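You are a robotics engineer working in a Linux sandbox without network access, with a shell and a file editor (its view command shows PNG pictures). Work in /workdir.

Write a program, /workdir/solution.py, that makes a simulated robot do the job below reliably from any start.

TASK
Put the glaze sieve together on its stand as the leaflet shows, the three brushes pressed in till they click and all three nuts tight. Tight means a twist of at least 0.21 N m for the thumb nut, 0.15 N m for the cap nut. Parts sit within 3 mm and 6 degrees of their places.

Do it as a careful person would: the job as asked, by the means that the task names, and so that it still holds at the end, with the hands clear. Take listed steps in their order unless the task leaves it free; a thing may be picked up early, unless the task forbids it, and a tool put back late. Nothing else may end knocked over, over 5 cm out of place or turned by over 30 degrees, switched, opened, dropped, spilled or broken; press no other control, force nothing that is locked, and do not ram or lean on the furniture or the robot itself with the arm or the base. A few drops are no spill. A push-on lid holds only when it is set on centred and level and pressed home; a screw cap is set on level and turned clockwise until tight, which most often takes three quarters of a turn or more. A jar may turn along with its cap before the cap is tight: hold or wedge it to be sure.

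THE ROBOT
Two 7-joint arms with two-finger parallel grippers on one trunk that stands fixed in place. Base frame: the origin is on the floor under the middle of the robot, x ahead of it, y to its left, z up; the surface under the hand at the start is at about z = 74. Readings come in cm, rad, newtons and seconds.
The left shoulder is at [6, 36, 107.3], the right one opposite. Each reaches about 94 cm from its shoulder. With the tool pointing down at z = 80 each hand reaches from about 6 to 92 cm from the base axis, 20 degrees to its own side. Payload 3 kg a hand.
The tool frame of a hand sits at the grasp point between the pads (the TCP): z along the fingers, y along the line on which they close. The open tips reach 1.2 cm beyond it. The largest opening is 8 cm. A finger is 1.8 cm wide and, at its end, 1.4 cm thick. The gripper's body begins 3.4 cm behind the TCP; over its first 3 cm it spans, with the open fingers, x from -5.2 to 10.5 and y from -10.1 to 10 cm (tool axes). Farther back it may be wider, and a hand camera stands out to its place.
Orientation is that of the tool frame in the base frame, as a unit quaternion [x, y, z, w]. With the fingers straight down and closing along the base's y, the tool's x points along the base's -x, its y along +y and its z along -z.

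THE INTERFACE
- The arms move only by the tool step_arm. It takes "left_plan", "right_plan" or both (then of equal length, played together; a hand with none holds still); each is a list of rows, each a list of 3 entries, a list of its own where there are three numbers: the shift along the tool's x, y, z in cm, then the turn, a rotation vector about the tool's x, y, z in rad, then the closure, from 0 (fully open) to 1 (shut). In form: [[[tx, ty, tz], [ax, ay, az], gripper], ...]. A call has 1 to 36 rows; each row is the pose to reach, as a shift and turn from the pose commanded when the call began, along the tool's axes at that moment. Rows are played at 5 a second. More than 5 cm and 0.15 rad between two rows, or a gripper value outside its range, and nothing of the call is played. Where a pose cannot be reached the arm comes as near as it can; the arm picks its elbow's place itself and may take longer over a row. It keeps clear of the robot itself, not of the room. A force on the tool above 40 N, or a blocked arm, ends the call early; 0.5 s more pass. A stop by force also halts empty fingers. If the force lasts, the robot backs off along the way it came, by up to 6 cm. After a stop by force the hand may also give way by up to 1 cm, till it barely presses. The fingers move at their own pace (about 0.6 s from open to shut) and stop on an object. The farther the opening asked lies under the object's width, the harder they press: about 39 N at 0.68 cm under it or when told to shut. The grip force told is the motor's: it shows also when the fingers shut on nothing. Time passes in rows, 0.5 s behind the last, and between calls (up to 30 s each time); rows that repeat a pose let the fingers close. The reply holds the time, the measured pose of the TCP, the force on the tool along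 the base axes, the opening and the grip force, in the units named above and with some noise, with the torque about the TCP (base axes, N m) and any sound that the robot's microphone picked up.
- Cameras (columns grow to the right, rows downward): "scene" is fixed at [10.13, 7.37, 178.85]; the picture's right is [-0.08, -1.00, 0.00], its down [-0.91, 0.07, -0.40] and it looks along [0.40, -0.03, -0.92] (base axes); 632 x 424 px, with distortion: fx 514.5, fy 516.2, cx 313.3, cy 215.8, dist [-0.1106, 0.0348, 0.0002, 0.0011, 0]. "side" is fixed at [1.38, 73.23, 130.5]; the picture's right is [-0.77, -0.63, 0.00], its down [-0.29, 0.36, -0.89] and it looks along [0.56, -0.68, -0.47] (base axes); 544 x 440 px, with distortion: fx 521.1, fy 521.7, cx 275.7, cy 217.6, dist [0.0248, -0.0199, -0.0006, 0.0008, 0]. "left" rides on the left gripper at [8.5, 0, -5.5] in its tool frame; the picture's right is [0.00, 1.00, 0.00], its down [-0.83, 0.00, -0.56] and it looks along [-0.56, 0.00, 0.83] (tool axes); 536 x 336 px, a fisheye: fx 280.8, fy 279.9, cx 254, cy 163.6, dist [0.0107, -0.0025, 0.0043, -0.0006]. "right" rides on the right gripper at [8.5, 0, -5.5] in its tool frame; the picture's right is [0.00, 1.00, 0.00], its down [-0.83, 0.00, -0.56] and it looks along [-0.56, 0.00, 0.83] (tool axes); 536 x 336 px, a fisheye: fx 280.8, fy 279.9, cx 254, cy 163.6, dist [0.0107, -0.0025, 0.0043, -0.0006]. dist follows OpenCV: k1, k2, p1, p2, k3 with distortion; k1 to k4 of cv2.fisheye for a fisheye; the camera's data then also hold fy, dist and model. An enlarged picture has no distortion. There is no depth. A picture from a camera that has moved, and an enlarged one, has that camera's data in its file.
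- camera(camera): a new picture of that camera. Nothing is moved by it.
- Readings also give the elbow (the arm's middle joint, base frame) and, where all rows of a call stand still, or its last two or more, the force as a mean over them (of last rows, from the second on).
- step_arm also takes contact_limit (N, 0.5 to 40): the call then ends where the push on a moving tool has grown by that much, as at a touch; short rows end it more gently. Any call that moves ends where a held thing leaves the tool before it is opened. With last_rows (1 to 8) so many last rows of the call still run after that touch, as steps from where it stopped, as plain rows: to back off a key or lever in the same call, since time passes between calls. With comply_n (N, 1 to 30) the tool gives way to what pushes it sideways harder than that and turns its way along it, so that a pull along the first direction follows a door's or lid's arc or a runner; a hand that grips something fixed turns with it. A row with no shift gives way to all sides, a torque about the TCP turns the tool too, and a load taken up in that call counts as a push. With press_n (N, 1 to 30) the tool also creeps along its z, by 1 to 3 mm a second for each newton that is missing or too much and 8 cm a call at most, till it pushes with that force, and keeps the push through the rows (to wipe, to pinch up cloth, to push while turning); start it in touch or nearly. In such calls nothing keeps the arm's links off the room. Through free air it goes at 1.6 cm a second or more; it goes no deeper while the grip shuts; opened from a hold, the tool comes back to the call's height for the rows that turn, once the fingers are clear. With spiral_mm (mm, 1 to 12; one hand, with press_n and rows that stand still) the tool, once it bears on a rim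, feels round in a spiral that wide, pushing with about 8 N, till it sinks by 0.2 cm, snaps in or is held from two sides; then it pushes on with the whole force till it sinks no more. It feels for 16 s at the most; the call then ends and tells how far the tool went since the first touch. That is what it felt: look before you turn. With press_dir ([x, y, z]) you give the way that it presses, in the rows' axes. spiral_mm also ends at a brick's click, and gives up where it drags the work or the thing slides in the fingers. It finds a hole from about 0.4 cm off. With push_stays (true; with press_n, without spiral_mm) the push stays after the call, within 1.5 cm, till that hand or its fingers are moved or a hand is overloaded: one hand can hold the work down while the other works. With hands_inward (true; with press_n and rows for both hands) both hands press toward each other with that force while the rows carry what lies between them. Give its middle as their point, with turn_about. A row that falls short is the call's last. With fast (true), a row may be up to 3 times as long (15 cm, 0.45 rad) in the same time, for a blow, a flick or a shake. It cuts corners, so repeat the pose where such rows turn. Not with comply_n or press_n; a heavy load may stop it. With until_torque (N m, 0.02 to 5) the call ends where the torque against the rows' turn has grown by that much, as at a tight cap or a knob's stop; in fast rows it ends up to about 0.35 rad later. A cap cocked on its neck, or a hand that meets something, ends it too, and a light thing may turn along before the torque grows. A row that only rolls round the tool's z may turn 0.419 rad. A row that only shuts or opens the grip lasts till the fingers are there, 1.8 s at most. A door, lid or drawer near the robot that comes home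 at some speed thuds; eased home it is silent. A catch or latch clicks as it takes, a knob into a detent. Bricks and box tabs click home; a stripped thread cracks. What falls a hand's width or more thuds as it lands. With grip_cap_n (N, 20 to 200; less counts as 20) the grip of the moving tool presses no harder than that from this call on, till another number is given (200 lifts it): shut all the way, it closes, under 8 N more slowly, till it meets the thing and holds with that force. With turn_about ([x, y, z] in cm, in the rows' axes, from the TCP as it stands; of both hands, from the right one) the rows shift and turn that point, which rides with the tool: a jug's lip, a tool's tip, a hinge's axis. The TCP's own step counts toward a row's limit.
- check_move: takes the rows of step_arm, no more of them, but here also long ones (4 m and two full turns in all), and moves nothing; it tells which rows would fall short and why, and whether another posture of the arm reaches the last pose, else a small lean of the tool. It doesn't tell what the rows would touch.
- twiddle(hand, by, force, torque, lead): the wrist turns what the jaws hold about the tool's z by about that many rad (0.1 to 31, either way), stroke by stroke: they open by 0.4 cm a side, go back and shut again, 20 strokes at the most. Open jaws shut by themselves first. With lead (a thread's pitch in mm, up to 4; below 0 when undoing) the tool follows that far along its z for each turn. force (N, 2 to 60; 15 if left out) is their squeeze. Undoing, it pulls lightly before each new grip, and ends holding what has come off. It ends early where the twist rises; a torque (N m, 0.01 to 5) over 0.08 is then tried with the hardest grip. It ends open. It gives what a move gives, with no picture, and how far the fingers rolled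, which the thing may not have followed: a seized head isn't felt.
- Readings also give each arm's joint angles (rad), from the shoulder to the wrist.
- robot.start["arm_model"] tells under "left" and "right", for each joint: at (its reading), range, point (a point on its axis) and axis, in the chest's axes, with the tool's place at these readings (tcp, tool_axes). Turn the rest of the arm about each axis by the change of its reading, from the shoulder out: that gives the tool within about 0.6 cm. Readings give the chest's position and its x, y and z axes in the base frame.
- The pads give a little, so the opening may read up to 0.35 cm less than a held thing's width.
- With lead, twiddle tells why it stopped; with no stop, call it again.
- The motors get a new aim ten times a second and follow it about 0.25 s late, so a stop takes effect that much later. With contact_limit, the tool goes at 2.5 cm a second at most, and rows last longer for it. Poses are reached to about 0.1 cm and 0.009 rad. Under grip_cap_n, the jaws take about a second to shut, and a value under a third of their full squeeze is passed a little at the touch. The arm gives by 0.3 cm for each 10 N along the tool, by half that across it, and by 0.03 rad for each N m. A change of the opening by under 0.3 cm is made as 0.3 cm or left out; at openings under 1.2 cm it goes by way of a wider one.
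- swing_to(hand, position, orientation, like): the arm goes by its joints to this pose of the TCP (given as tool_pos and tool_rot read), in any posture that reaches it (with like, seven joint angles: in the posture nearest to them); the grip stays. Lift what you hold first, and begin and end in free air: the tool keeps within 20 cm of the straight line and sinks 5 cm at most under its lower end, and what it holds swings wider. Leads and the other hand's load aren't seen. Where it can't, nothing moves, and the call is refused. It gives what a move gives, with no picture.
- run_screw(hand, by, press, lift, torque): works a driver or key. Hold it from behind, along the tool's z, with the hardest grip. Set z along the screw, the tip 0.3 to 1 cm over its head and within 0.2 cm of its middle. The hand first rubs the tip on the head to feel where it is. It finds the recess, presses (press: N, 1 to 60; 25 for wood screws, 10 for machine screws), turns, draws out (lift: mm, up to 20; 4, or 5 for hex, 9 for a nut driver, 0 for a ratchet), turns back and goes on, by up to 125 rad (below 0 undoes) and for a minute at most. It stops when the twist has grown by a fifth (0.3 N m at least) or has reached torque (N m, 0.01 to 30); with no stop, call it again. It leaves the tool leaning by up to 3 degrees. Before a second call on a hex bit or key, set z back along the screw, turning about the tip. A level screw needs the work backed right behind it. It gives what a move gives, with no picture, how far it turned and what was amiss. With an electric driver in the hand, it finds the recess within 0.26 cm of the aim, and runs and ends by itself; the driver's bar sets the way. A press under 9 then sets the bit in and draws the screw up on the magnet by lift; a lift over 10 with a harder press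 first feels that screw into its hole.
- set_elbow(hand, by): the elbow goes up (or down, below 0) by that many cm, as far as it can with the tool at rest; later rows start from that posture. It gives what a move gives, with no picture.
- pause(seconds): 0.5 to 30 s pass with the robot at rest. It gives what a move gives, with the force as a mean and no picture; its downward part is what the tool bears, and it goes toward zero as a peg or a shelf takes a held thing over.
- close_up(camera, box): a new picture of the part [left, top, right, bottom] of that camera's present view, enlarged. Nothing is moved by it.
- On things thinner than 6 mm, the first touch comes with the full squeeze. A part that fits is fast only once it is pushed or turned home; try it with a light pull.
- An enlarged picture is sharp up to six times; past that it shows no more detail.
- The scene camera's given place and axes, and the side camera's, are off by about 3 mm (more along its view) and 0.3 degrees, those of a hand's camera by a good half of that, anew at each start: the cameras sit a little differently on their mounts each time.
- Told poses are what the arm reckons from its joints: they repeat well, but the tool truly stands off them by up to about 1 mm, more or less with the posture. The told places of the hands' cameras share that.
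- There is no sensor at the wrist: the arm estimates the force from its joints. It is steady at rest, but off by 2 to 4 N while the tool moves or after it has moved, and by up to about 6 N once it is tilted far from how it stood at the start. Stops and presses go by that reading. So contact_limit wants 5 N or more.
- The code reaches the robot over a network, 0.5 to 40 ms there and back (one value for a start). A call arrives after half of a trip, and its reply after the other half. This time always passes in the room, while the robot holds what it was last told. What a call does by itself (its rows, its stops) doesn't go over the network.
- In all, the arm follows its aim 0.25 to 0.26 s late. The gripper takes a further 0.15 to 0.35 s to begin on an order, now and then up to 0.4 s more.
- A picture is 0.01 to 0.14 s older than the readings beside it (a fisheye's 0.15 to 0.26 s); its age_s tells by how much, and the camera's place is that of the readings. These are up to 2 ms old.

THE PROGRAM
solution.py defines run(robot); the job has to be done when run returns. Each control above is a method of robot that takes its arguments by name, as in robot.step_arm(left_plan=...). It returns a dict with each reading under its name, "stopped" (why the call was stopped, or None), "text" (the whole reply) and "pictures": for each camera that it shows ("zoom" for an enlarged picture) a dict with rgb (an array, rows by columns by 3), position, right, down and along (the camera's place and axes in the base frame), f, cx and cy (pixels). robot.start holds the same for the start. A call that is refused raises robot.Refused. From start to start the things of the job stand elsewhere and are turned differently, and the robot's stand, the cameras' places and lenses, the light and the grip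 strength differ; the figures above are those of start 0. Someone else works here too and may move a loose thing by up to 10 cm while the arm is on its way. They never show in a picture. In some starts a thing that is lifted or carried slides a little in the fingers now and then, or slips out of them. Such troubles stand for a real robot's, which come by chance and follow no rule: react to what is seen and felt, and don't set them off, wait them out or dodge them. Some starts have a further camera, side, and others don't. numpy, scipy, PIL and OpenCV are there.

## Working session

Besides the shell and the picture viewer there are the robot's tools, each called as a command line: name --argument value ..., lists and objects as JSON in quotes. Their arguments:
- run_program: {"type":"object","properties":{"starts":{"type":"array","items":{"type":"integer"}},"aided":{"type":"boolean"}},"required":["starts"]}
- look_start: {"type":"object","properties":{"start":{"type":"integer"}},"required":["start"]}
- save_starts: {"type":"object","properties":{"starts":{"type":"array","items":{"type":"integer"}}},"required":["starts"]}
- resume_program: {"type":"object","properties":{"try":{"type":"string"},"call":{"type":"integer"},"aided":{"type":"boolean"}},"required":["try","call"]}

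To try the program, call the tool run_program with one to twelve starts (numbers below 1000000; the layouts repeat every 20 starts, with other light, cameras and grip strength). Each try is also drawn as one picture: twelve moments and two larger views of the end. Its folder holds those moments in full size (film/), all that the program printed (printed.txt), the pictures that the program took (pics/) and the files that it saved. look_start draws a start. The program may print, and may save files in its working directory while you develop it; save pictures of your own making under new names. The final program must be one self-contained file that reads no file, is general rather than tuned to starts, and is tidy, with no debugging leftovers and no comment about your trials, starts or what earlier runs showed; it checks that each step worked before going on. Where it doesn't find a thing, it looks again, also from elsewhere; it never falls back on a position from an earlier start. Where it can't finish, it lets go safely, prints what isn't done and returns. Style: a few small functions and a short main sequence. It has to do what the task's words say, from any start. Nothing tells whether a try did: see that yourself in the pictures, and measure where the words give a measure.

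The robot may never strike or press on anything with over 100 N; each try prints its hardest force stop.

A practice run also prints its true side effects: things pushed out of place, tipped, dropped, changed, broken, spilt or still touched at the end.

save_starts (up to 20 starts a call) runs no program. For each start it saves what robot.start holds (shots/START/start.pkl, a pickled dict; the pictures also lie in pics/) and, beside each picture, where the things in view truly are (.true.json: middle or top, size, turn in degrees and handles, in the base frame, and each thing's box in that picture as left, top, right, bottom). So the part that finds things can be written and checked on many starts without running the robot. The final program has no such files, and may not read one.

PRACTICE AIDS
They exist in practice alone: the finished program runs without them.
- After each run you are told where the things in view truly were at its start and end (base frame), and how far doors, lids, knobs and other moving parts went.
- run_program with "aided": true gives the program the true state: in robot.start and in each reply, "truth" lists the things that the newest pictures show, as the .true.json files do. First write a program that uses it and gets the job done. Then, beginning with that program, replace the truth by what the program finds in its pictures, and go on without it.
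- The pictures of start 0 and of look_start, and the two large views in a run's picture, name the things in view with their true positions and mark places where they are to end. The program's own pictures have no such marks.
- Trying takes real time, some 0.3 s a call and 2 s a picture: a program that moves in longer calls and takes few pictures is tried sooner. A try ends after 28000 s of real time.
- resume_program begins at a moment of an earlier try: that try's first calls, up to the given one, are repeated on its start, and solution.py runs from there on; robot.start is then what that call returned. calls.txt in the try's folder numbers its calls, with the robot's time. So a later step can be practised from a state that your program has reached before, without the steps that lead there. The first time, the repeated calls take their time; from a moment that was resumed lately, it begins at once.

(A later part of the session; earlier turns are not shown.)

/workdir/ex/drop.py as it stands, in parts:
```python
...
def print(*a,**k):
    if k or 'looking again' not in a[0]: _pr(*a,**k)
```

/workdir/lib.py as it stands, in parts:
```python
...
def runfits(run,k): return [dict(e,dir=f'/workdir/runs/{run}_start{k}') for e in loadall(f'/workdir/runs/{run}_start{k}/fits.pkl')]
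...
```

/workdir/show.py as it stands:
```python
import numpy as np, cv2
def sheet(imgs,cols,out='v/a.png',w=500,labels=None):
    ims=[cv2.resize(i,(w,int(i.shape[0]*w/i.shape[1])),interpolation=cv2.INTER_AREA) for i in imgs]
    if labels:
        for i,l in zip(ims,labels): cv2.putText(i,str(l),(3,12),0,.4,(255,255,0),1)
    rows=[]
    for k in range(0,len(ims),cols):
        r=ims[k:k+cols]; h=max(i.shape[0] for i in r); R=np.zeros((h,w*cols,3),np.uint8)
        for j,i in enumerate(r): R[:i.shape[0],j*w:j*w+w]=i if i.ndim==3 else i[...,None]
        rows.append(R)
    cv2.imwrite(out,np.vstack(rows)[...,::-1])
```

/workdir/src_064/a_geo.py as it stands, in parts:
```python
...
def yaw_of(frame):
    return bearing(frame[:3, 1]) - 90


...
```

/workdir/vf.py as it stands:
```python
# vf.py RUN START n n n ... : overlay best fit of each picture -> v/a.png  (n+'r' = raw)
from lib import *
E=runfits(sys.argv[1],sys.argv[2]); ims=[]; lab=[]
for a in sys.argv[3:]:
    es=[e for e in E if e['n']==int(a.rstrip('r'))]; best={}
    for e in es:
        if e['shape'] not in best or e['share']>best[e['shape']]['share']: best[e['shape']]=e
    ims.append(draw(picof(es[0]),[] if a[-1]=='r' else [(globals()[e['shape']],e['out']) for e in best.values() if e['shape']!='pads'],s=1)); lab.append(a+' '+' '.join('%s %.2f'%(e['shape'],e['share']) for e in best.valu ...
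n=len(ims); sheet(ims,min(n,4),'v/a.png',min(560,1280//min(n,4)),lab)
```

```bash
cd /workdir && sed -n 300,820p src/d_job.py
```

```text
    least = max(part.top + 1.5 - moved(plan.pick, gripper(plan.grip.opening).surface())[:, 2].min(), TABLE + 9 - eye[2])
    for height in least + np.arange(0, 15, 2):
        if distance_to(bench.things(part), np.linspace(on_table(part.middle), eye + (0, 0, height), 60)).min() > 0:
            return height
    return least


def pick_up(bench, plan):
    """Takes hold of the part, unless it turns out to lie elsewhere."""
    arm, part, hold, hover = plan.arm, plan.part, inv(plan.part.frame) @ plan.pick, viewing_height(bench, plan)
    bench.tried.append(plan.pick)
    arm.open(plan.grip.opening)
    bench.bring(arm, raised(plan.pick, hover))
    if look_at(bench, arm, part) > 0.6:
        return False
    pick = above_table(part.frame @ hold, plan.grip)
    arm.creep(raised(pick, hover - 1))
    arm.settle(pick)
    arm.grasp(part.kind, part.frame, plan.grip.width)
    bench.loose.remove(part)
    return True


def let_go(arm, opening):
    """Opens the fingers and lifts the hand off. Gives the part as it was left."""
    part = Part(arm.load, arm.frame @ arm.held)
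    arm.open(opening)
    arm.follow(arm.line(arm.frame, raised(arm.frame, max(part.top + 3 - arm.frame[2, 3], 2)), 0.8))
    return part


def stand_down(bench, arm, place):
    """Leaves the held part on the table."""
    def height(hand):
        return min(moved(hand @ arm.held, arm.load.shape.surface())[:, 2].min(),
                   moved(hand, arm.body[0].surface())[:, 2].min() - 0.2) - TABLE
    bench.bring(arm, raised(place, max(1.2 - height(place), 1) + arm.sag))
    arm.lower(height(arm.frame) + 0.1, 7)
    bench.loose.append(let_go(arm, arm.width + 1.4))
    look_at(bench, arm, bench.loose[-1])


def plan_to_slide(bench, part, seat):
    """A plan to draw a flat part over the table, under the finger tips, to where a hand can take it."""
    kind, sky, plans = part.kind, bench.sky(part), []
    sole = kind.shape.surface()[kind.shape.surface()[:, 2] < 0.1] + (0, 0, 0.2)
    for shift in sorted(product(range(-36, 37, 3), range(-6, 7, 2), [0]), key=norm)[1:]:
        way = [part.frame @ pose(at) for at in np.linspace(0, shift, int(norm(shift) / 2) + 2)]
        if len(plans) > 12 or gap(way[-1], bench.stand) > 42 or any(sky.room(moved(f, sole), 0.8) < 0 for f in way):
            continue
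        onward = ways_to_carry(bench, sky, Part(kind, way[-1]), kind.alike(seat), True)
        for grip in grips(2, kind.shape.high[2], (-20, 0, 20), yaws=range(0, 360, 15)) if onward else ():
            options = [{arm: cost for cost, arm, _ in hand_options(bench, sky, [f], grip)} for f in way]
            plans += [Plan(max(costs[arm] for costs in options) + grip.cost + 2 * onward[0].cost + norm(shift) / 6,
                           part, arm, grip, way[0] @ grip.hand, way[-1] @ grip.hand)
                      for arm in bench.arms if all(arm in costs for costs in options)]
    return in_reach(bench, sorted(plans, key=by_cost))


def slide(bench, plan):
    arm, part = plan.arm, plan.part
    arm.open(plan.grip.opening)
    bench.bring(arm, raised(plan.pick, 2))
    if look_at(bench, arm, part) < 1:
        arm.lower(2.2, 6)
        arm.follow(arm.line(arm.frame, raised(plan.place, (arm.frame - plan.place)[2, 3]), 0.7),
                   press_n=7, press_dir=(-arm.frame[2, :3]).tolist())
        part.frame = pose((arm.frame - plan.pick)[:3, 3] * (1, 1, 0)) @ part.frame
        arm.move(raised(arm.frame, 4), step=1)
        look_at(bench, arm, part)


def restand(bench, plan):
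    if pick_up(bench, plan):
        stand_down(bench, plan.arm, plan.place)


def fetch(bench, name, seat):
    """Ends with such a part in a hand, in a grip that serves to set it in."""
    def any_plan(planner, *more):
        parts = sorted((part for part in bench.loose if part.kind.name == name), key=lambda part: gap(part.frame, seat))
        return next(filter(None, (planner(bench, part, *more) for part in parts)), None)

    if all(part.kind.name != name for part in bench.loose):
        raise Trouble(f"the {name} is nowhere to be seen")
    for _ in range(10):
        if plan := any_plan(plan_to_seat, seat):
            if pick_up(bench, plan):
                return plan
        elif plan := any_plan(plan_to_open_spot, seat):
            restand(bench, plan)
        elif name == "bridge" and (plan := any_plan(plan_to_slide, seat)):
            slide(bench, plan)
        elif plan := any_plan(plan_to_make_room):
            restand(bench, plan)
        else:
            break
    raise Trouble(f"no hand can get at the {name}")


def bring_forward(bench):
    """Stands in the open those small parts that no hand could get at once the sieve has grown."""
    for part in [part for part in bench.loose if part.kind.shape.radius < 5]:
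        earlier = PARTS[:PARTS.index(part.kind.name)]
        gone = [other for other in bench.loose if other.kind.name in earlier]
        sky = bench.sky(part, *gone, more=[(OUTLINES[name], bench.stand) for name in OUTLINES if name in earlier])
        for _ in range(4):
            if not gone or part not in bench.loose or effort_to_take(bench, sky, part) < 5.5:
                break
            if not (plan := plan_to_open_spot(bench, part) or plan_to_make_room(bench, part)):
                break
            restand(bench, plan)


# ---------------------------------------------------------------- setting parts in

@dataclass(eq=False)
class Seat:
    """Where a part goes: on which thing, and where on it as seen from above."""
    shape: Shape
    base: np.ndarray
    offset: np.ndarray

    def target(self, kind):
        frame = self.base @ self.offset
        return pose((frame[0, 3], frame[1, 3], TABLE + kind.seat), yaw_of(frame))


def find_seat(bench, arm, picture, seat, part):
    """Sees the thing that takes the part. The rotor can turn and rock; the others stay where they were set."""
    others = [thing for thing in bench.things() if seat.shape not in thing[0]] + [arm.body, part]
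    known = next(frame for shape, frame in bench.things() if seat.shape in shape)
    guess, spread = (seat.base, (0.1, 0.1, 0, 0, 0, 4)) if seat.shape in ROTOR else (known, (0.06, 0.06, 0.06, 0, 0, 0.3))
    with suppress(Trouble):
        base, share = fit(picture, seat.shape, guess, spread, others)
        if share > 0.4:
            seat.base = base


def find_load(bench, arm, picture):
    """Sees the held part, which may have slid down in the fingers. Where it is hidden, it counts as unmoved."""
    kind, part, others = arm.load, arm.frame @ arm.held, [*bench.things(), arm.body]
    upright = pose(arm.frame[:3, 3], yaw_of(arm.frame))
    seen, share = fit(picture, kind.shape, part, (0.12, 0.06, 0.25, 1, 3, 1.5), others, upright)
    if share > 0.45:
        return seen
    if picture.unhidden(moved(part, kind.shape.surface(kind.shape.radius / 3)), bench.things()).mean() < 0.5:
        return part
    slid = [raised(part, -drop) @ pose(yaw=spin) for drop in np.arange(0.7, kind.slide, 0.7) for spin in range(-40, 41, 20)]
    seen, share = best_fit(picture, kind.shape, slid, (0.15, 0.15, 0.35, 2, 2, 10), others)
    if share < 0.6:
        raise Trouble(f"the {kind.name} has shifted in the fingers")
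    return seen


def aim(bench, arm, seat):
    """Sees the held part and its seat in one picture. Gives the hand's pose with the part home."""
    kind = arm.load
    entry, middle = raised(seat.target(kind), kind.rise)[:3, 3], moved(arm.frame @ arm.held, kind.shape.middle)
    picture = arm.view((entry + middle) / 2, kind.shape.radius + (6 if kind.shape is BRUSH else 2.5))
    part = find_load(bench, arm, picture)
    arm.held = inv(arm.frame) @ part
    find_seat(bench, arm, picture, seat, (kind.shape, part))
    return nearest_spin(kind, seat.target(kind), part) @ inv(arm.held)


def set_in(bench, plan, seat):
    arm, kind, goal = plan.arm, plan.arm.load, plan.place

    def short():
        return arm.frame[2, 3] - goal[2, 3] - kind.slack

    bench.bring(arm, raised(goal, kind.rise + kind.slide))
    for again in (False, True, True):
        goal = aim(bench, arm, seat)
        arm.creep(raised(goal, kind.rise + 0.7))
        goal = aim(bench, arm, seat)
        arm.settle(raised(goal, kind.rise + 0.35))
        arm.lower(kind.rise + 0.6, 10)
        if short() > 0 and (again or short() < kind.rise / 5):
            arm.feel_in()
        if short() < 0:
            return
        arm.move(raised(goal, kind.rise + kind.slide), step=0.5)
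    raise Trouble(f"the {kind.name} does not go in")


def is_seated(bench, arm, part, seat):
    """Looks, from more than one side if need be, whether a part that was let go sits in its place."""
    kind, place = part.kind, arm.frame[:3, 3]
    for turn in (None, -60, 60):
        if turn:
            bench.bring(arm, arm.upright(place + (0, 0, 6), turn))
        picture = arm.view(part.middle, kind.shape.radius + (5 if kind.shape is BRUSH else 1.5))
        if kind.shape is BRUSH:
            find_seat(bench, arm, picture, seat, (kind.shape, part.frame))
        target = nearest_spin(kind, seat.target(kind), part.frame)
        seen, share = best_fit(picture, kind.shape, (target, raised(target, (part.frame - target)[2, 3])),
                               (0.15, 0.15, 0.2, 2, 2, 2), [*bench.things(), arm.body])
        miss = (seen - target)[:3, 3]
        if share > 0.4 and norm(miss[:2]) < 0.4 and -0.4 < miss[2] < kind.slack and tilt_of(seen) < 9:
            part.frame = target
            return True
    return False


def leave_seated(bench, plan, seat):
    """Lets go of a part that was set in. One that does not stay home is taken again and eased down."""
    arm, kind, hand = plan.arm, plan.arm.load, plan.arm.frame
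    for _ in range(3):
        part = let_go(arm, plan.grip.opening)
        if is_seated(bench, arm, part, seat):
            return part
        bench.bring(arm, raised(hand, 0.4))
        arm.grasp(kind, raised(part.frame, 0.4), plan.grip.width)
        arm.feel_in()
    raise Trouble(f"the {kind.name} does not sit in its place")


def mount(bench, name, on=STAND, at=(0, 0), yaw=0, finish=None):
    """Sets a part onto the stand or onto a part that is there; `finish` is done before the hand lets go."""
    base = next((part for part in bench.mounted if on in part.kind.shape), None)
    seat = Seat(on, base.frame if base else bench.stand, pose((*at, 0), yaw))
    bring_forward(bench)
    plan = fetch(bench, name, seat.target(KINDS[name]))
    bench.sounds.clear()
    set_in(bench, plan, seat)
    if finish:
        finish(bench, plan.arm, seat)
    bench.mounted.append(leave_seated(bench, plan, seat))
    bench.tried.clear()
    if on in ROTOR:
        base.frame = seat.base


def put_away(bench, arm):
    """Puts the held part back where it was taken, if need be from a fresh posture; failing that, in the open."""
    arm.sag = arm.load.slide
    in_the_open = arm.upright(bench.free_spot(arm.load, [arm]))
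    for afresh, place in ((False, arm.taken_at), (True, arm.taken_at), (True, in_the_open)):
        with suppress(Trouble):
            if afresh:
                arm.swing([48, 20 * arm.sign, 110])
            stand_down(bench, arm, place)
        if not arm.load:
            return
    raise Trouble(f"the {arm.load.name} can't be put down")


def free_hands(bench):
    """Lets go of everything and takes both hands away."""
    for arm in bench.arms:
        if arm.load:
            put_away(bench, arm)
        if arm.closure == 1:
            arm.open(min(arm.width + 1.5, 8))
        if (rise := TABLE + 15 - arm.frame[2, 3]) > 0:
            arm.follow(arm.line(arm.frame, raised(arm.frame, rise), 1))
    bench.park()


# ---------------------------------------------------------------- the steps

def mount_rotor(bench):
    mount(bench, "rotor", on=SCREEN, yaw=yaw_of(bench.stand) + 60 - yaw_of(bench.part("screen").frame))


def press_brush(bench):
    """Presses the brush that was just set into its ring with the shut fingers, till it clicks.

    The upright hand backs the shaft meanwhile: else the rotor tips and the screen takes the push.
    """
    brush = bench.mounted[-1]
    outward = bearing(brush.middle - bench.part("rotor").frame[:3, 3])
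    above = pose(brush.frame[:3, 3] + (0, 0, 5.25), outward, 190)
    arm = bench.handiest(lambda _: above)
    arm.open(0)
    bench.bring(arm, above)
    for inward, force in ((0.25, 22), (0.4, 28), (0.1, 32), (0.55, 32), (0.25, 34)):
        if not bench.heard("snap", "click"):
            arm.settle(pose(above[:3, 3] - inward * heading(outward), outward, 180))
            arm.lower(2.5, force)
            arm.move(raised(arm.frame, 0.6), above, step=0.5)
    if not bench.heard("snap", "click"):
        raise Trouble("the brush does not click")


def press_bush(bench):
    """Presses the bush home with the finger tips, one on each side of the shaft, and feels how high it stands."""
    place = bench.part("bush").frame[:3, 3] + (0, 0, 3.45)
    arm = bench.handiest(lambda arm: arm.upright(place))
    arm.open(2.1)
    bench.bring(arm, raised(arm.upright(place), 3))
    for force in (26, 32):
        arm.settle(raised(arm.upright(place), 1.2))
        arm.lower(2.8, force)
        if arm.frame[2, 3] < place[2] + 0.2:
            arm.move(raised(arm.frame, 4), step=0.8)
            return
    raise Trouble("the bush does not go home")


def read_rotor(bench):
    """Measures how the rotor is turned: the square on its shaft leaves four ways, and the rings tell which."""
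    rotor = bench.part("rotor")
    square = moved(rotor.frame, SQUARE.middle)
    arm = bench.handiest(lambda arm: arm.upright(square))
    arm.open(5)
    bench.bring(arm, arm.upright(square) @ pose((-3, 0, -5.2)))
    others = [*bench.things(rotor), arm.body]
    frame, share = best_fit(arm.view(square, 2.2), SQUARE, [rotor.frame @ pose(yaw=yaw) for yaw in range(0, 90, 10)],
                            (0.22, 0.22, 0, 0, 0, 4), others)
    if share < 0.66:
        raise Trouble("the square of the shaft can't be made out")
    picture = arm.view(rotor.middle, 7)
    rotor.frame = max((frame @ pose(yaw=yaw) for yaw in range(0, 360, 90)),
                      key=lambda way: fit(picture, ROTOR, way, (0, 0, 0, 1.5, 1.5, 1), others, pose(square))[1])


def blocking_poses(bench, helper, direction):
    """The way of a level hand whose open fingers go round the knob of a crank that points in this direction."""
    return [helper.home, pose((55, 36 * helper.sign, 108), -90 * helper.sign, 135),
            *(pose(bench.stand[:3, 3] + out * heading(direction) + (0, 0, up), direction + 180, 80)
              for out, up in ((19, 32), (19, 19.2), (11, 19.2), (5.8, 19.2)))]


def turn_to_helper(bench, arm, seat):
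    """Turns the crank that was just set on to where one hand can hold it while the other reaches the shaft."""
    now, axis = yaw_of(arm.frame @ arm.held), pose(seat.base[:3, 3])

    def turned(angle):
        return axis @ pose((0, 0, 0.15), angle) @ inv(axis) @ arm.frame

    def effort(option):
        helper, turn = option
        turner = bench.other(helper)
        return (max(map(helper.strain, blocking_poses(bench, helper, now + turn))) + abs(turn) / 150
                + turner.strain(turner.upright(arm.frame[:3, 3])))

    options = [(helper, (yaw_of(bench.stand) + helper.sign * side - now) % 360 - back)
               for helper, side, back in product(bench.arms, (58, 122), (0, 360))]
    for leeway, (helper, turn) in product((both(8), [0]), sorted(options, key=effort)):
        if (abs(arm.twist(arm.frame[:3, 3], yaw_of(arm.frame)) + turn) < 158
                and arm.reaches(turned(turn), raised(turned(turn), 5))
                and all(helper.reaches(*blocking_poses(bench, helper, now + turn + off)) for off in leeway)):
            arm.move(*map(turned, np.linspace(0, turn, int(abs(turn) / 5) + 2)))
            seat.base = axis @ pose(yaw=turn) @ inv(axis) @ seat.base
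            return
    raise Trouble("no hand can hold the crank")


def close_on(bench, arm, nut, look=True):
    """Puts an upright, open hand round a nut that sits on its thread."""
    def hand():
        return arm.upright(nut.frame[:3, 3] + (0, 0, 1.5))
    if gap(arm.frame, hand()) > 1:
        arm.open(4.2)
        bench.bring(arm, raised(hand(), 2.5))
        if look:
            find_nut(arm, nut)
        arm.settle(raised(hand(), 2.5))
    arm.settle(hand())


def find_nut(arm, nut):
    picture, guesses = arm.view(nut.middle, 3.5), (nut.frame, raised(nut.frame, -0.4))
    for aside, least in ((0.1, 0.56), (0.2, 0.4)):
        seen, share = best_fit(picture, nut.kind.shape, guesses, (aside, aside, 0.25, 0, 0, 0), [arm.body])
        if share > least:
            nut.frame = seen
            return
    raise Trouble(f"the {nut.kind.name} is not on its thread")


def tighten(bench, arm, nut, pitch, torque, height):
    for _ in range(8):
        close_on(bench, arm, nut)
        reply = arm.call("twiddle", hand=arm.side, by=15, force=15, torque=torque, lead=pitch)
        find_nut(arm, nut)
        if "torque asked" in (reply["stopped"] or "") and nut.frame[2, 3] < TABLE + height + 0.25:
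            return
    raise Trouble(f"the {nut.kind.name} does not get tight")


def tighten_thumb_nut(bench):
    nut = bench.mounted[-1]
    arm = bench.arms[int(moved(inv(bench.stand), nut.middle)[1] < 0)]
    tighten(bench, arm, nut, pitch=1.25, torque=0.32, height=14.2)


def mount_crank(bench):
    read_rotor(bench)
    mount(bench, "crank", on=SQUARE, yaw=-90, finish=turn_to_helper)


def crank_direction(bench):
    """Sees from above where the crank points. It droops a little as long as its nut is loose."""
    crank = bench.part("crank")
    axis, turns = crank.frame[:3, 3], [pose(yaw=yaw) for yaw in range(0, 360, 5)]
    for view, _, _, hand in bench.viewpoints(axis - (0, 0, 8)):
        with suppress(Trouble):
            picture = view(axis, 9)
            found = [frame for _, frame in scan(picture, CRANK, turns, axis, 1)[:3]]
            guesses = [frame @ pose(tilt=droop) for frame in (*found, crank.frame) for droop in (0, 5)]
            frame, share = best_fit(picture, CRANK, guesses, (0.2, 0.2, 0, 0, 0, 3), bench.things(crank) + hand)
            if share > 0.48:
                crank.frame = pose(axis, yaw_of(frame))
                return yaw_of(frame)
    raise Trouble("the crank can't be made out on the shaft")


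def tighten_cap_nut(bench):
    """One hand turns the cap nut while the other keeps the crank from turning along."""
    nut, direction = bench.part("cap nut"), crank_direction(bench)
    helper = bench.arms[int(wrap(direction - yaw_of(bench.stand)) < 0)]
    arm, (*way, at_knob) = bench.other(helper), blocking_poses(bench, helper, direction)
    close_on(bench, arm, nut)
    if not helper.reaches(*way, at_knob):
        helper.swing(helper.home[:3, 3])
    helper.open(3.4)
    helper.move(*way, step=2.5)
    try:
        helper.creep(at_knob)
        helper.open(2.4)
        tighten(bench, arm, nut, pitch=1.0, torque=0.25, height=16.85)
    finally:
        helper.open(3.4)
        helper.move(way.pop(), step=1)
        helper.move(*reversed(way))


def point_crank(bench):
    """Turns the crank clockwise by the cap nut till it points to the right, as in the leaflet's view from above.

    The crank and the rotor share the play of the square. A long turn ends early, as a short one is more exact.
    """
    nut = bench.part("cap nut")
    arm = bench.handiest(lambda arm: arm.upright(nut.middle))
    for tolerance in np.linspace(1.6, 4, 8):
        turn = (crank_direction(bench) - yaw_of(bench.stand) + 90 - SQUARE_PLAY / 2) % 360
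        if abs(wrap(turn)) < tolerance:
            return
        close_on(bench, arm, nut, look=False)
        stroke = turn if 6 < turn < 60 else (turn - 25) % 360
        arm.call("twiddle", hand=arm.side, by=float(np.radians(stroke)), force=15)
    raise Trouble("the crank does not point to the right")


def bush_has_risen(bench, arm):
    """Looks across the bridge whether there is a gap under the bush's flange."""
    bush, bridge = bench.part("bush"), bench.part("bridge")
    pivot = bench.stand @ pose((0, 0, bush.kind.seat))
    arm.open(7)
    bench.bring(arm, pivot @ pose((-5, 0, 5), 0, 180))
    picture = arm.view(bush.middle, 4)
    seat, _ = fit(picture, BRIDGE, bridge.frame, (0.15, 0, 0, 0, 0, 0.3), [*bench.things(bridge), arm.body], pivot)
    seen, share = fit(picture, BUSH, seat, (0.03, 0.15, 0.2, 0, 0, 0), [*bench.things(bush), arm.body], pivot)
    return share > 0.5 and (seen - seat)[2, 3] > 0.18


def check_bush(bench):
    """Turning the shaft can draw the bush up. Then the fingers go astride the crank, take the flange and push it back."""
    bush, crank, arm = bench.part("bush"), bench.part("crank"), bench.arms[1]
    if bush_has_risen(bench, arm):
        arm.open(4.2)
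        bench.bring(arm, pose(bush.frame[:3, 3] + (0, 0, 2.9), yaw_of(crank.frame) + 180, 180))
        arm.open(0)
        arm.lower(1.1, 26)
        arm.open(4.2)
        if bush_has_risen(bench, arm):
            raise Trouble("the bush stands too high")


STEPS = [
    ("screen", partial(mount, name="screen")),
    ("rotor", mount_rotor),
    *(step for n, ring in enumerate(RINGS, 1) for step in (
        (f"brush {n}", partial(mount, name="brush", on=ROTOR, at=ring)),
        (f"pressing brush {n} in", press_brush))),
    ("hopper", partial(mount, name="hopper", on=SCREEN)),
    ("bridge", partial(mount, name="bridge", yaw=90)),
    ("bush", partial(mount, name="bush", on=BRIDGE)),
    ("pressing the bush in", press_bush),
    *(step for side, y in (("left", POST), ("right", -POST)) for step in (
        (f"{side} thumb nut", partial(mount, name="thumb nut", at=(0, y))),
        (f"tightening the {side} thumb nut", tighten_thumb_nut))),
    ("crank", mount_crank),
    ("cap nut", partial(mount, name="cap nut", on=SQUARE)),
    ("tightening the cap nut", tighten_cap_nut),
    ("turning the crank to the right", point_crank),
    ("checking that the bush is still home", check_bush)]


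def attempt(bench, step):
    """Does a step. After a mishap it lets go, looks where the parts are now and tries again."""
    for mishaps in range(7):
        try:
            if mishaps:
                free_hands(bench)
                bench.survey(thorough=mishaps in (3, 5))
            return step(bench)
        except Trouble as trouble:
            print(f"Mishap: {trouble}.")
    raise Trouble("this step keeps going wrong")


def run(robot):
    bench, to_do = Bench(robot), list(STEPS)
    try:
        get_ready(bench)
        while to_do:
            attempt(bench, to_do[0][1])
            to_do.pop(0)
        print("The sieve is together.")
    except (Trouble, robot.Refused) as trouble:
        print(f"Stopped: {trouble}. Not done: {', '.join(map(first, to_do))}.")
    with suppress(Trouble, robot.Refused):
        free_hands(bench)
```

```bash
cd /workdir && cat > t_sq.py <<'E'
from lib import *
import os
for d in sorted(glob.glob('runs/0[56]*_start*')):
    if not os.path.exists(d+'/fits.pkl'): continue
    run,k=d[5:8],d.split('start')[1]
    if run not in('059','060','062','064'): continue
    E=[e for e in runfits(run,k) if e['shape']=='SQUARE']
    ns=sorted({e['n'] for e in E})
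    print(run,k,[(n,round(max(e['share'] for e in E if e['n']==n),2)) for n in ns])
E
OMP_NUM_THREADS=1 python t_sq.py
```

```text
059 1001 [(92, np.float64(0.86)), (97, np.float64(0.76)), (98, np.float64(0.74)), (101, np.float64(0.68)), (102, np.float64(0.72))]
059 1003 [(92, np.float64(0.79)), (97, np.float64(0.76)), (98, np.float64(0.77)), (102, np.float64(0.76)), (103, np.float64(0.78))]
059 1006 [(111, np.float64(0.83)), (124, np.float64(0.89)), (134, np.float64(0.88)), (137, np.float64(0.81)), (138, np.float64(0.82)), (141, np.float64(0.73)), (142, np.float64(0.74))]
059 1008 [(93, np.float64(0.89)), (98, np.float64(0.74)), (99, np.float64(0.7))]
059 1009 [(91, np.float64(0.83)), (96, np.float64(0.81)), (97, np.float64(0.79)), (101, np.float64(0.75)), (102, np.float64(0.79))]
059 1012 [(128, np.float64(0.82)), (131, np.float64(0.73)), (132, np.float64(0.74)), (135, np.float64(0.7)), (136, np.float64(0.72))]
059 1013 [(93, np.float64(0.85)), (96, np.float64(0.76)), (97, np.float64(0.84)), (100, np.float64(0.7)), (101, np.float64(0.75))]
059 1017 [(88, np.float64(0.88)), (93, np.float64(0.78)), (94, np.float64(0.79)), (97, np.float64(0.77)), (98, np.float64(0.82))]
059 1018 [(96, np.float64(0.84)), (106, np.float64(0.9)), (109, np.float64(0.79)), (110, np.float64(0.76)), (113, np.float64(0.78)), (114, np.float64(0.79)), (115, np.float64(0.77)), (116, np.float64(0.79))]
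059 1022 [(91, np.float64(0.87)), (94, np.float64(0.78)), (95, np.float64(0.77)), (98, np.float64(0.66)), (99, np.float64(0.56))]
059 1034 [(95, np.float64(0.85)), (98, np.float64(0.69)), (99, np.float64(0.71)), (102, np.float64(0.4)), (103, np.float64(0.52)), (104, np.float64(0.49)), (105, np.float64(0.66))]
059 1043 [(93, np.float64(0.86)), (98, np.float64(0.79)), (99, np.float64(0.78)), (102, np.float64(0.72)), (103, np.float64(0.8)), (104, np.float64(0.71)), (105, np.float64(0.82))]
060 1100 [(95, np.float64(0.86)), (100, np.float64(0.78)), (101, np.float64(0.77)), (104, np.float64(0.7)), (105, np.float64(0.71))]
060 1104 [(106, np.float64(0.86)), (109, np.float64(0.7)), (110, np.float64(0.74)), (113, np.float64(0.71)), (114, np.float64(0.71))]
060 1105 [(106, np.float64(0.82)), (109, np.float64(0.74)), (110, np.float64(0.74)), (113, np.float64(0.75)), (114, np.float64(0.76)), (115, np.float64(0.73)), (116, np.float64(0.74))]
060 1107 [(132, np.float64(0.85)), (135, np.float64(0.8)), (136, np.float64(0.78)), (139, np.float64(0.77)), (140, np.float64(0.74))]
060 1108 [(248, np.float64(0.88)), (259, np.float64(0.88)), (262, np.float64(0.71)), (263, np.float64(0.8)), (266, np.float64(0.71)), (267, np.float64(0.74)), (268, np.float64(0.71)), (269, np.float64(0.77))]
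060 1109 [(101, np.float64(0.85)), (108, np.float64(0.9)), (113, np.float64(0.73)), (114, np.float64(0.76)), (117, np.float64(0.77)), (118, np.float64(0.7))]
060 1110 []
060 1111 [(92, np.float64(0.84)), (97, np.float64(0.82)), (98, np.float64(0.79)), (101, np.float64(0.68)), (102, np.float64(0.63))]
060 1115 [(92, np.float64(0.8)), (95, np.float64(0.76)), (96, np.float64(0.73)), (99, np.float64(0.75)), (100, np.float64(0.73))]
060 1116 [(92, np.float64(0.84)), (95, np.float64(0.78)), (96, np.float64(0.76)), (99, np.float64(0.75)), (100, np.float64(0.77))]
060 1119 [(94, np.float64(0.84)), (105, np.float64(0.89)), (110, np.float64(0.76)), (111, np.float64(0.79)), (112, np.float64(0.8)), (113, np.float64(0.79)), (116, np.float64(0.75)), (117, np.float64(0.8))]
060 1128 [(137, np.float64(0.85)), (144, np.float64(0.85)), (153, np.float64(0.85)), (160, np.float64(0.73)), (161, np.float64(0.72)), (164, np.float64(0.76)), (165, np.float64(0.74)), (166, np.float64(0.74)), (167, np.float64(0.75))]
062 1201 [(92, np.float64(0.83)), (97, np.float64(0.74)), (98, np.float64(0.72)), (101, np.float64(0.79)), (102, np.float64(0.79)), (103, np.float64(0.81)), (104, np.float64(0.81))]
062 1202 [(116, np.float64(0.78)), (119, np.float64(0.72)), (120, np.float64(0.71)), (123, np.float64(0.72)), (124, np.float64(0.73))]
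062 1203 [(116, np.float64(0.86)), (121, np.float64(0.8)), (122, np.float64(0.81)), (125, np.float64(0.72)), (126, np.float64(0.73))]
062 1206 [(94, np.float64(0.86)), (99, np.float64(0.83)), (100, np.float64(0.85)), (103, np.float64(0.71)), (104, np.float64(0.75))]
062 1207 [(96, np.float64(0.85)), (99, np.float64(0.76)), (100, np.float64(0.77)), (103, np.float64(0.69)), (104, np.float64(0.69)), (105, np.float64(0.63)), (106, np.float64(0.64))]
062 1210 [(120, np.float64(0.83)), (125, np.float64(0.73)), (126, np.float64(0.76)), (129, np.float64(0.69)), (130, np.float64(0.71))]
062 1212 [(95, np.float64(0.84)), (98, np.float64(0.75)), (99, np.float64(0.75)), (102, np.float64(0.72)), (103, np.float64(0.78)), (104, np.float64(0.74)), (105, np.float64(0.75))]
062 1213 [(95, np.float64(0.82)), (100, np.float64(0.81)), (101, np.float64(0.75)), (104, np.float64(0.66)), (105, np.float64(0.73))]
062 1214 [(130, np.float64(0.85)), (133, np.float64(0.64)), (134, np.float64(0.66)), (135, np.float64(0.62)), (136, np.float64(0.63)), (139, np.float64(0.43)), (140, np.float64(0.67))]
062 1217 [(91, np.float64(0.89)), (96, np.float64(0.81)), (97, np.float64(0.85)), (100, np.float64(0.66)), (101, np.float64(0.64))]
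062 1218 [(97, np.float64(0.86)), (102, np.float64(0.79)), (103, np.float64(0.85)), (106, np.float64(0.67)), (107, np.float64(0.72)), (108, np.float64(0.69)), (109, np.float64(0.7))]
062 1224 [(101, np.float64(0.87)), (104, np.float64(0.68)), (105, np.float64(0.68)), (108, np.float64(0.74)), (109, np.float64(0.75))]
064 1300 [(90, np.float64(0.85)), (95, np.float64(0.82)), (96, np.float64(0.77)), (99, np.float64(0.71)), (100, np.float64(0.7))]
064 1304 [(134, np.float64(0.84)), (137, np.float64(0.57)), (138, np.float64(0.59)), (141, np.float64(0.66)), (142, np.float64(0.67))]
064 1305 [(97, np.float64(0.82)), (100, np.float64(0.73)), (101, np.float64(0.73)), (104, np.float64(0.75)), (105, np.float64(0.79))]
064 1307 [(96, np.float64(0.84)), (99, np.float64(0.81)), (100, np.float64(0.79)), (103, np.float64(0.78)), (104, np.float64(0.81)), (105, np.float64(0.79)), (106, np.float64(0.78))]
064 1308 [(109, np.float64(0.91)), (114, np.float64(0.71)), (115, np.float64(0.7)), (118, np.float64(0.8)), (119, np.float64(0.79)), (120, np.float64(0.78)), (121, np.float64(0.83))]
064 1309 [(90, np.float64(0.85)), (95, np.float64(0.79)), (96, np.float64(0.81)), (99, np.float64(0.67)), (100, np.float64(0.66))]
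064 1310 [(126, np.float64(0.8)), (131, np.float64(0.8)), (132, np.float64(0.8)), (135, np.float64(0.65)), (136, np.float64(0.69))]
064 1311 [(94, np.float64(0.46)), (102, np.float64(0.62)), (110, np.float64(0.64)), (133, np.float64(0.65)), (141, np.float64(0.66)), (165, np.float64(0.65)), (172, np.float64(0.66)), (177, np.float64(0.48)), (178, np.float64(0.55)), (179, np.float64(0.76)), (180, np.float64(0.75)), (183, np.float64(0.74)), (184, np.float64(0.71)), (185, np.float64(0.74)), (186, np.float64(0.72))]
064 1315 [(92, np.float64(0.83)), (95, np.float64(0.79)), (96, np.float64(0.74)), (99, np.float64(0.66)), (100, np.float64(0.77)), (101, np.float64(0.71)), (102, np.float64(0.72))]
064 1316 [(95, np.float64(0.81)), (98, np.float64(0.69)), (99, np.float64(0.74)), (102, np.float64(0.69)), (103, np.float64(0.75))]
064 1319 [(90, np.float64(0.81)), (95, np.float64(0.67)), (96, np.float64(0.71)), (99, np.float64(0.6)), (100, np.float64(0.67))]
064 1328 [(93, np.float64(0.88)), (98, np.float64(0.73)), (99, np.float64(0.79)), (100, np.float64(0.73)), (101, np.float64(0.71)), (104, np.float64(0.74)), (105, np.float64(0.8)), (106, np.float64(0.26)), (107, np.float64(0.38))]
```

```bash
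cd /workdir && OMP_NUM_THREADS=1 python vf.py 064 1311 94r 94 102r 102 172r 172 177 179 && cat > t_sq2.py <<'E'
from lib import *
E=[e for e in runfits('064','1311') if e['shape']=='SQUARE']
for n in (94,102,110,172,177,178,179,180):
    for e in E:
        if e['n']==n: print(n,e['who'],round(e['share'],2),e['out'][:3,3],round(yaw_of(e['out']),1), e['frame'][:3,3] if 'frame' in e else list(e))
E
OMP_NUM_THREADS=1 python t_sq2.py
```

```text
94 read_rotor 0.46 [63.11  7.03 82.2 ] 72.0 [62.94  7.17 82.2 ]
94 read_rotor 0.44 [63.1  6.9 82.2] 78.6 [62.94  7.17 82.2 ]
94 read_rotor 0.43 [62.82  7.09 82.2 ] -262.7 [62.94  7.17 82.2 ]
94 read_rotor 0.45 [63.31  7.22 82.2 ] -257.1 [62.94  7.17 82.2 ]
94 read_rotor 0.42 [63.3   7.24 82.2 ] -250.6 [62.94  7.17 82.2 ]
94 read_rotor 0.43 [62.73  7.11 82.2 ] -237.6 [62.94  7.17 82.2 ]
94 read_rotor 0.37 [63.04  7.4  82.2 ] -227.5 [62.94  7.17 82.2 ]
94 read_rotor 0.36 [63.19  7.24 82.2 ] -213.7 [62.94  7.17 82.2 ]
94 read_rotor 0.36 [63.25  7.35 82.2 ] -203.6 [62.94  7.17 82.2 ]
102 read_rotor 0.58 [63.12  7.2  82.2 ] 78.1 [62.94  7.17 82.2 ]
102 read_rotor 0.57 [63.11  7.19 82.2 ] 85.0 [62.94  7.17 82.2 ]
102 read_rotor 0.59 [63.13  7.24 82.2 ] -264.4 [62.94  7.17 82.2 ]
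102 read_rotor 0.62 [63.16  7.32 82.2 ] -253.3 [62.94  7.17 82.2 ]
102 read_rotor 0.59 [63.11  7.38 82.2 ] -244.9 [62.94  7.17 82.2 ]
102 read_rotor 0.61 [63.14  7.18 82.2 ] -233.2 [62.94  7.17 82.2 ]
102 read_rotor 0.61 [63.16  7.2  82.2 ] -227.4 [62.94  7.17 82.2 ]
102 read_rotor 0.59 [63.15  7.19 82.2 ] -220.6 [62.94  7.17 82.2 ]
102 read_rotor 0.58 [63.12  7.41 82.2 ] -209.6 [62.94  7.17 82.2 ]
110 read_rotor 0.54 [62.97  7.19 82.2 ] 73.4 [62.94  7.17 82.2 ]
110 read_rotor 0.55 [62.98  7.17 82.2 ] 83.8 [62.94  7.17 82.2 ]
110 read_rotor 0.61 [63.09  7.33 82.2 ] -263.1 [62.94  7.17 82.2 ]
110 read_rotor 0.64 [63.16  7.35 82.2 ] -254.2 [62.94  7.17 82.2 ]
110 read_rotor 0.59 [63.12  7.3  82.2 ] -247.4 [62.94  7.17 82.2 ]
110 read_rotor 0.61 [63.18  7.22 82.2 ] -240.7 [62.94  7.17 82.2 ]
110 read_rotor 0.59 [63.09  7.36 82.2 ] -227.7 [62.94  7.17 82.2 ]
110 read_rotor 0.59 [63.14  7.2  82.2 ] -220.0 [62.94  7.17 82.2 ]
110 read_rotor 0.55 [63.11  7.42 82.2 ] -208.1 [62.94  7.17 82.2 ]
172 read_rotor 0.57 [63.12  7.2  82.2 ] 77.5 [62.94  7.17 82.2 ]
172 read_rotor 0.56 [63.12  7.22 82.2 ] 84.9 [62.94  7.17 82.2 ]
172 read_rotor 0.66 [63.21  7.2  82.2 ] -258.0 [62.94  7.17 82.2 ]
172 read_rotor 0.64 [63.16  7.35 82.2 ] -253.2 [62.94  7.17 82.2 ]
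172 read_rotor 0.65 [63.15  7.34 82.2 ] -252.6 [62.94  7.17 82.2 ]
172 read_rotor 0.59 [63.17  7.21 82.2 ] -235.6 [62.94  7.17 82.2 ]
172 read_rotor 0.6 [63.1   7.38 82.2 ] -229.1 [62.94  7.17 82.2 ]
172 read_rotor 0.59 [63.15  7.22 82.2 ] -220.1 [62.94  7.17 82.2 ]
172 read_rotor 0.55 [63.09  7.34 82.2 ] -208.6 [62.94  7.17 82.2 ]
177 find_seat 0.48 [63.21  7.11 82.2 ] -168.5 [63.21  7.2  82.2 ]
178 find_seat 0.55 [63.21  7.08 82.2 ] -168.6 [63.21  7.11 82.2 ]
179 find_seat 0.76 [63.28  6.85 82.2 ] -166.0 [63.21  7.08 82.2 ]
180 find_seat 0.75 [63.29  6.82 82.2 ] -165.1 [63.28  6.85 82.2 ]
```

View /workdir/v/a.png

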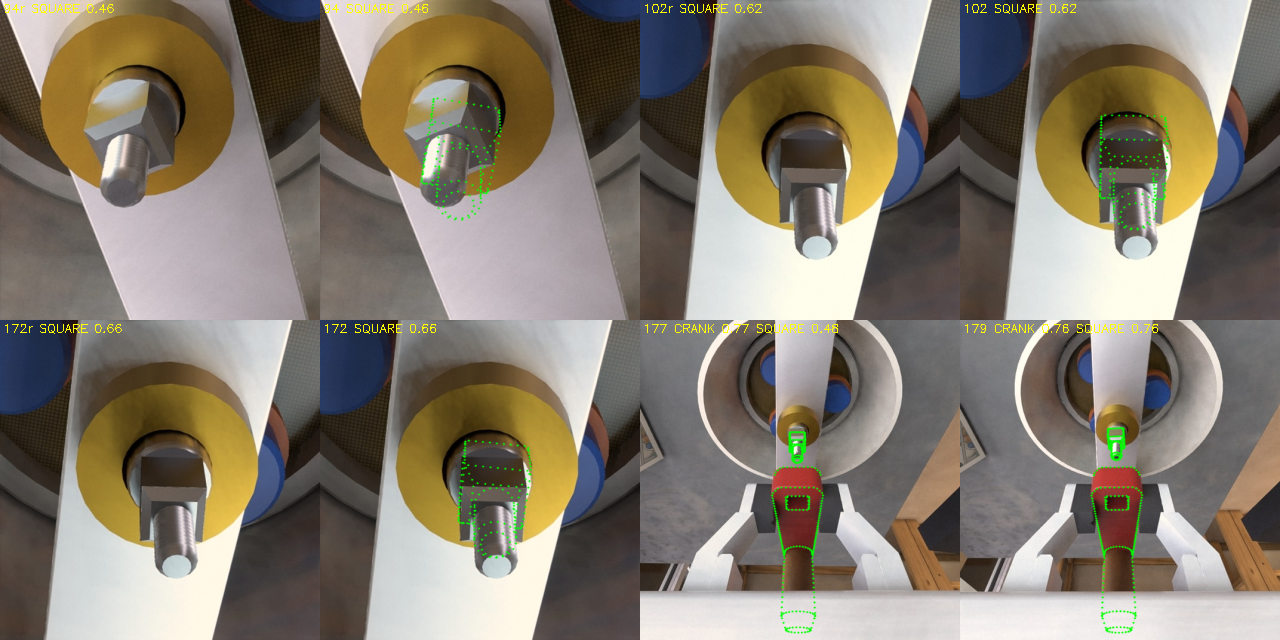

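```bash
cd /workdir && W=170 ./lg 064 1311 "" 2000 | grep -n -i "ROTOR\|stand\|BUSH" | head -50
```

```text
3: 25 12 fit find_fixture p001 STAND 0.66 [62.7 6.73 74. ] y9.6 t0.0 d [-0.1 -0.07 0. ] 
4: 27 12 fit find_fixture p002 STAND 0.32 [62.73 8.13 74. ] y17.3 t0.0 d [ 0.13 -0.07 0. ] 
5: 28 12 fit find_fixture p003 STAND 0.29 [63.31 26.75 74. ] y-1.0 t0.0 d [-0.09 0.15 0. ] 
11: 60 37 fit measure_stand p009 STAND 0.72 [63.1 7.06 74. ] y9.2 t0.0 d [0.4 0.33 0. ] 
14: 218 45 in_reach plan_to_open_spot 90 bush 7.0 right [ 86. -18. 77. 20. 0. -20.] [ 51. 11. 77. -20. 0. -20.]
15: 227 86 recognise p042 bush r2 0.76 [ 86.3 -18.48 74. ] y0.0 t0.0
20: 246 113 recognise p043 bush r2 0.79 [51.05 11.27 74. ] y0.0 t0.0
22: 246 113 stand_down ok
28: 286 157 fit find_seat p045 STAND 0.66 [63.07 7.09 73.98] y9.0 t0.0 d [-0.03 0.03 -0.02] 
31: 291 160 fit find_seat p046 STAND 0.64 [63.08 7.1 73.97] y9.0 t0.0 d [-0.02 0.04 -0.03] 
38: 299 168 === MOUNT rotor call 120
39: 322 181 in_reach plan_to_seat 150 rotor 1.9 right [ 55. -33. 81. 80. 0. -10.] [ 63. 7. 89. 39. 0. -10.]
40: 338 191 recognise p048 rotor r2 0.68 [ 55.19 -32.71 74. ] y110.0 t0.0
43: 352 210 fit find_load p049 ROTOR 0.76 [63.09 7.18 87.96] y68.9 t0.7 d [ 0.04 0.04 -0.07] 
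46: 357 213 fit find_load p050 ROTOR 0.76 [63.01 7.04 84.66] y69.3 t0.3 d [ 0.02 -0.03 -0.03] 
51: 366 223 fit is_seated p051 ROTOR 0.73 [63.03 6.97 82.13] y69.4 t0.2 d [-0.01 -0.06 -0.07] 
52: 367 223 fit is_seated p051 ROTOR 0.73 [63.04 6.97 82.12] y69.4 t0.3 d [-0. -0.06 -0. ] 
61: 403 270 fit find_seat p053 ROTOR 0.67 [63.05 6.97 82.2 ] y69.3 t0.0 d [ 0.01 -0.06 0. ] 
64: 406 273 fit find_seat p054 ROTOR 0.65 [63.02 6.99 82.2 ] y69.3 t0.0 d [-0.03 0.02 0. ] 
68: 415 286 fit find_seat p055 ROTOR 0.62 [63. 6.94 82.2 ] y70.0 t0.0 d [-0.02 -0.05 0. ] 
81: 457 340 fit find_seat p057 ROTOR 0.66 [63.06 6.95 82.2 ] y68.6 t0.0 d [0.06 0.01 0. ] 
84: 461 343 fit find_seat p058 ROTOR 0.65 [63.04 6.95 82.2 ] y68.5 t0.0 d [-0.02 0. 0. ] 
88: 471 352 fit find_seat p059 ROTOR 0.62 [62.95 7.02 82.2 ] y71.7 t0.0 d [-0.09 0.07 0. ] 
100: 511 407 fit find_seat p061 ROTOR 0.66 [62.98 7.1 82.2 ] y72.0 t0.0 d [0.03 0.08 0. ] 
103: 514 409 fit find_seat p062 ROTOR 0.67 [62.98 7.12 82.2 ] y72.1 t0.0 d [0.01 0.01 0. ] 
107: 524 419 fit find_seat p063 ROTOR 0.68 [62.94 7.17 82.2 ] y73.2 t0.0 d [-0.05 0.05 0. ] 
140: 608 533 fit find_seat p069 STAND 0.84 [63.09 7.07 73.99] y9.2 t0.0 d [-0.01 0.01 -0.01] 
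143: 611 535 fit find_seat p070 STAND 0.79 [63.11 7.05 73.98] y9.3 t0.0 d [ 0. -0.01 -0.02] 
150: 619 546 === MOUNT bush call 338
151: 626 556 in_reach plan_to_seat 44 bush 4.0 left [ 51. 11. 77. -40. 0. -20.] [ 63. 7. 90. -71. -0. -20.]
152: 632 570 recognise p072 bush r2 0.80 [51.18 11.29 74. ] y0.0 t0.0
155: 641 583 fit find_load p073 BUSH 0.83 [63.19 7.06 93.47] y-70.5 t0.8 d [-0.01 0.02 -0.01] 
158: 644 585 fit find_load p074 BUSH 0.82 [63.11 7.04 92.57] y-70.4 t0.1 d [ 0.01 0.01 -0.01] 
163: 656 597 fit is_seated p075 BUSH 0.38 [62.87 7.02 86.86] y-70.3 t1.6 d [-0.24 0.04 -0.14] 
164: 656 597 fit is_seated p075 BUSH 0.87 [63.17 6.88 87.66] y-70.4 t0.0 d [ 0.06 -0.1 -0.04] 
166: 656 597 === MOUNT pressing the bush in call 365
174: 687 636 fit find_seat p077 STAND 0.75 [63.04 7.07 74.03] y9.1 t0.0 d [-0.06 0.01 0.03] 
177: 690 638 fit find_seat p078 STAND 0.69 [63.03 7.08 74. ] y9.1 t0.0 d [-0.07 0.02 0. ] 
181: 697 644 fit find_seat p079 STAND 0.73 [63.07 7.09 74.02] y9.1 t0.0 d [-0.04 0.03 0.02] 
184: 700 647 fit find_seat p080 STAND 0.72 [63.06 7.08 74.02] y9.1 t0.0 d [-0.05 0.02 0.02] 
211: 872 873 fit find_seat p087 STAND 0.64 [63.04 7.03 73.99] y9.2 t0.0 d [-0.06 -0.03 -0.01] 
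214: 875 875 fit find_seat p088 STAND 0.66 [63.07 7.03 73.96] y9.0 t0.0 d [-0.04 -0.03 -0.04] 
235:1031 1073 read_rotor TROUBLE the square of the shaft can't be made out
237:1054 1098 read_rotor TROUBLE the square of the shaft can't be made out
239:1076 1122 read_rotor TROUBLE the square of the shaft can't be made out
243:1208 1295 read_rotor TROUBLE the square of the shaft can't be made out
245:1229 1319 read_rotor TROUBLE the square of the shaft can't be made out
250:1363 1495 read_rotor TROUBLE the square of the shaft can't be made out
253:1386 1521 fit <lambda> p173 ROTOR 0.45 [63.08 7.13 82.2 ] y102.2 t1.0 d [-0.13 -0.07 -0. ] 
254:1386 1521 fit <lambda> p173 ROTOR 0.60 [63.09 7.16 82.2 ] y-166.5 t0.9 d [-0.12 -0.05 -0. ] 
```

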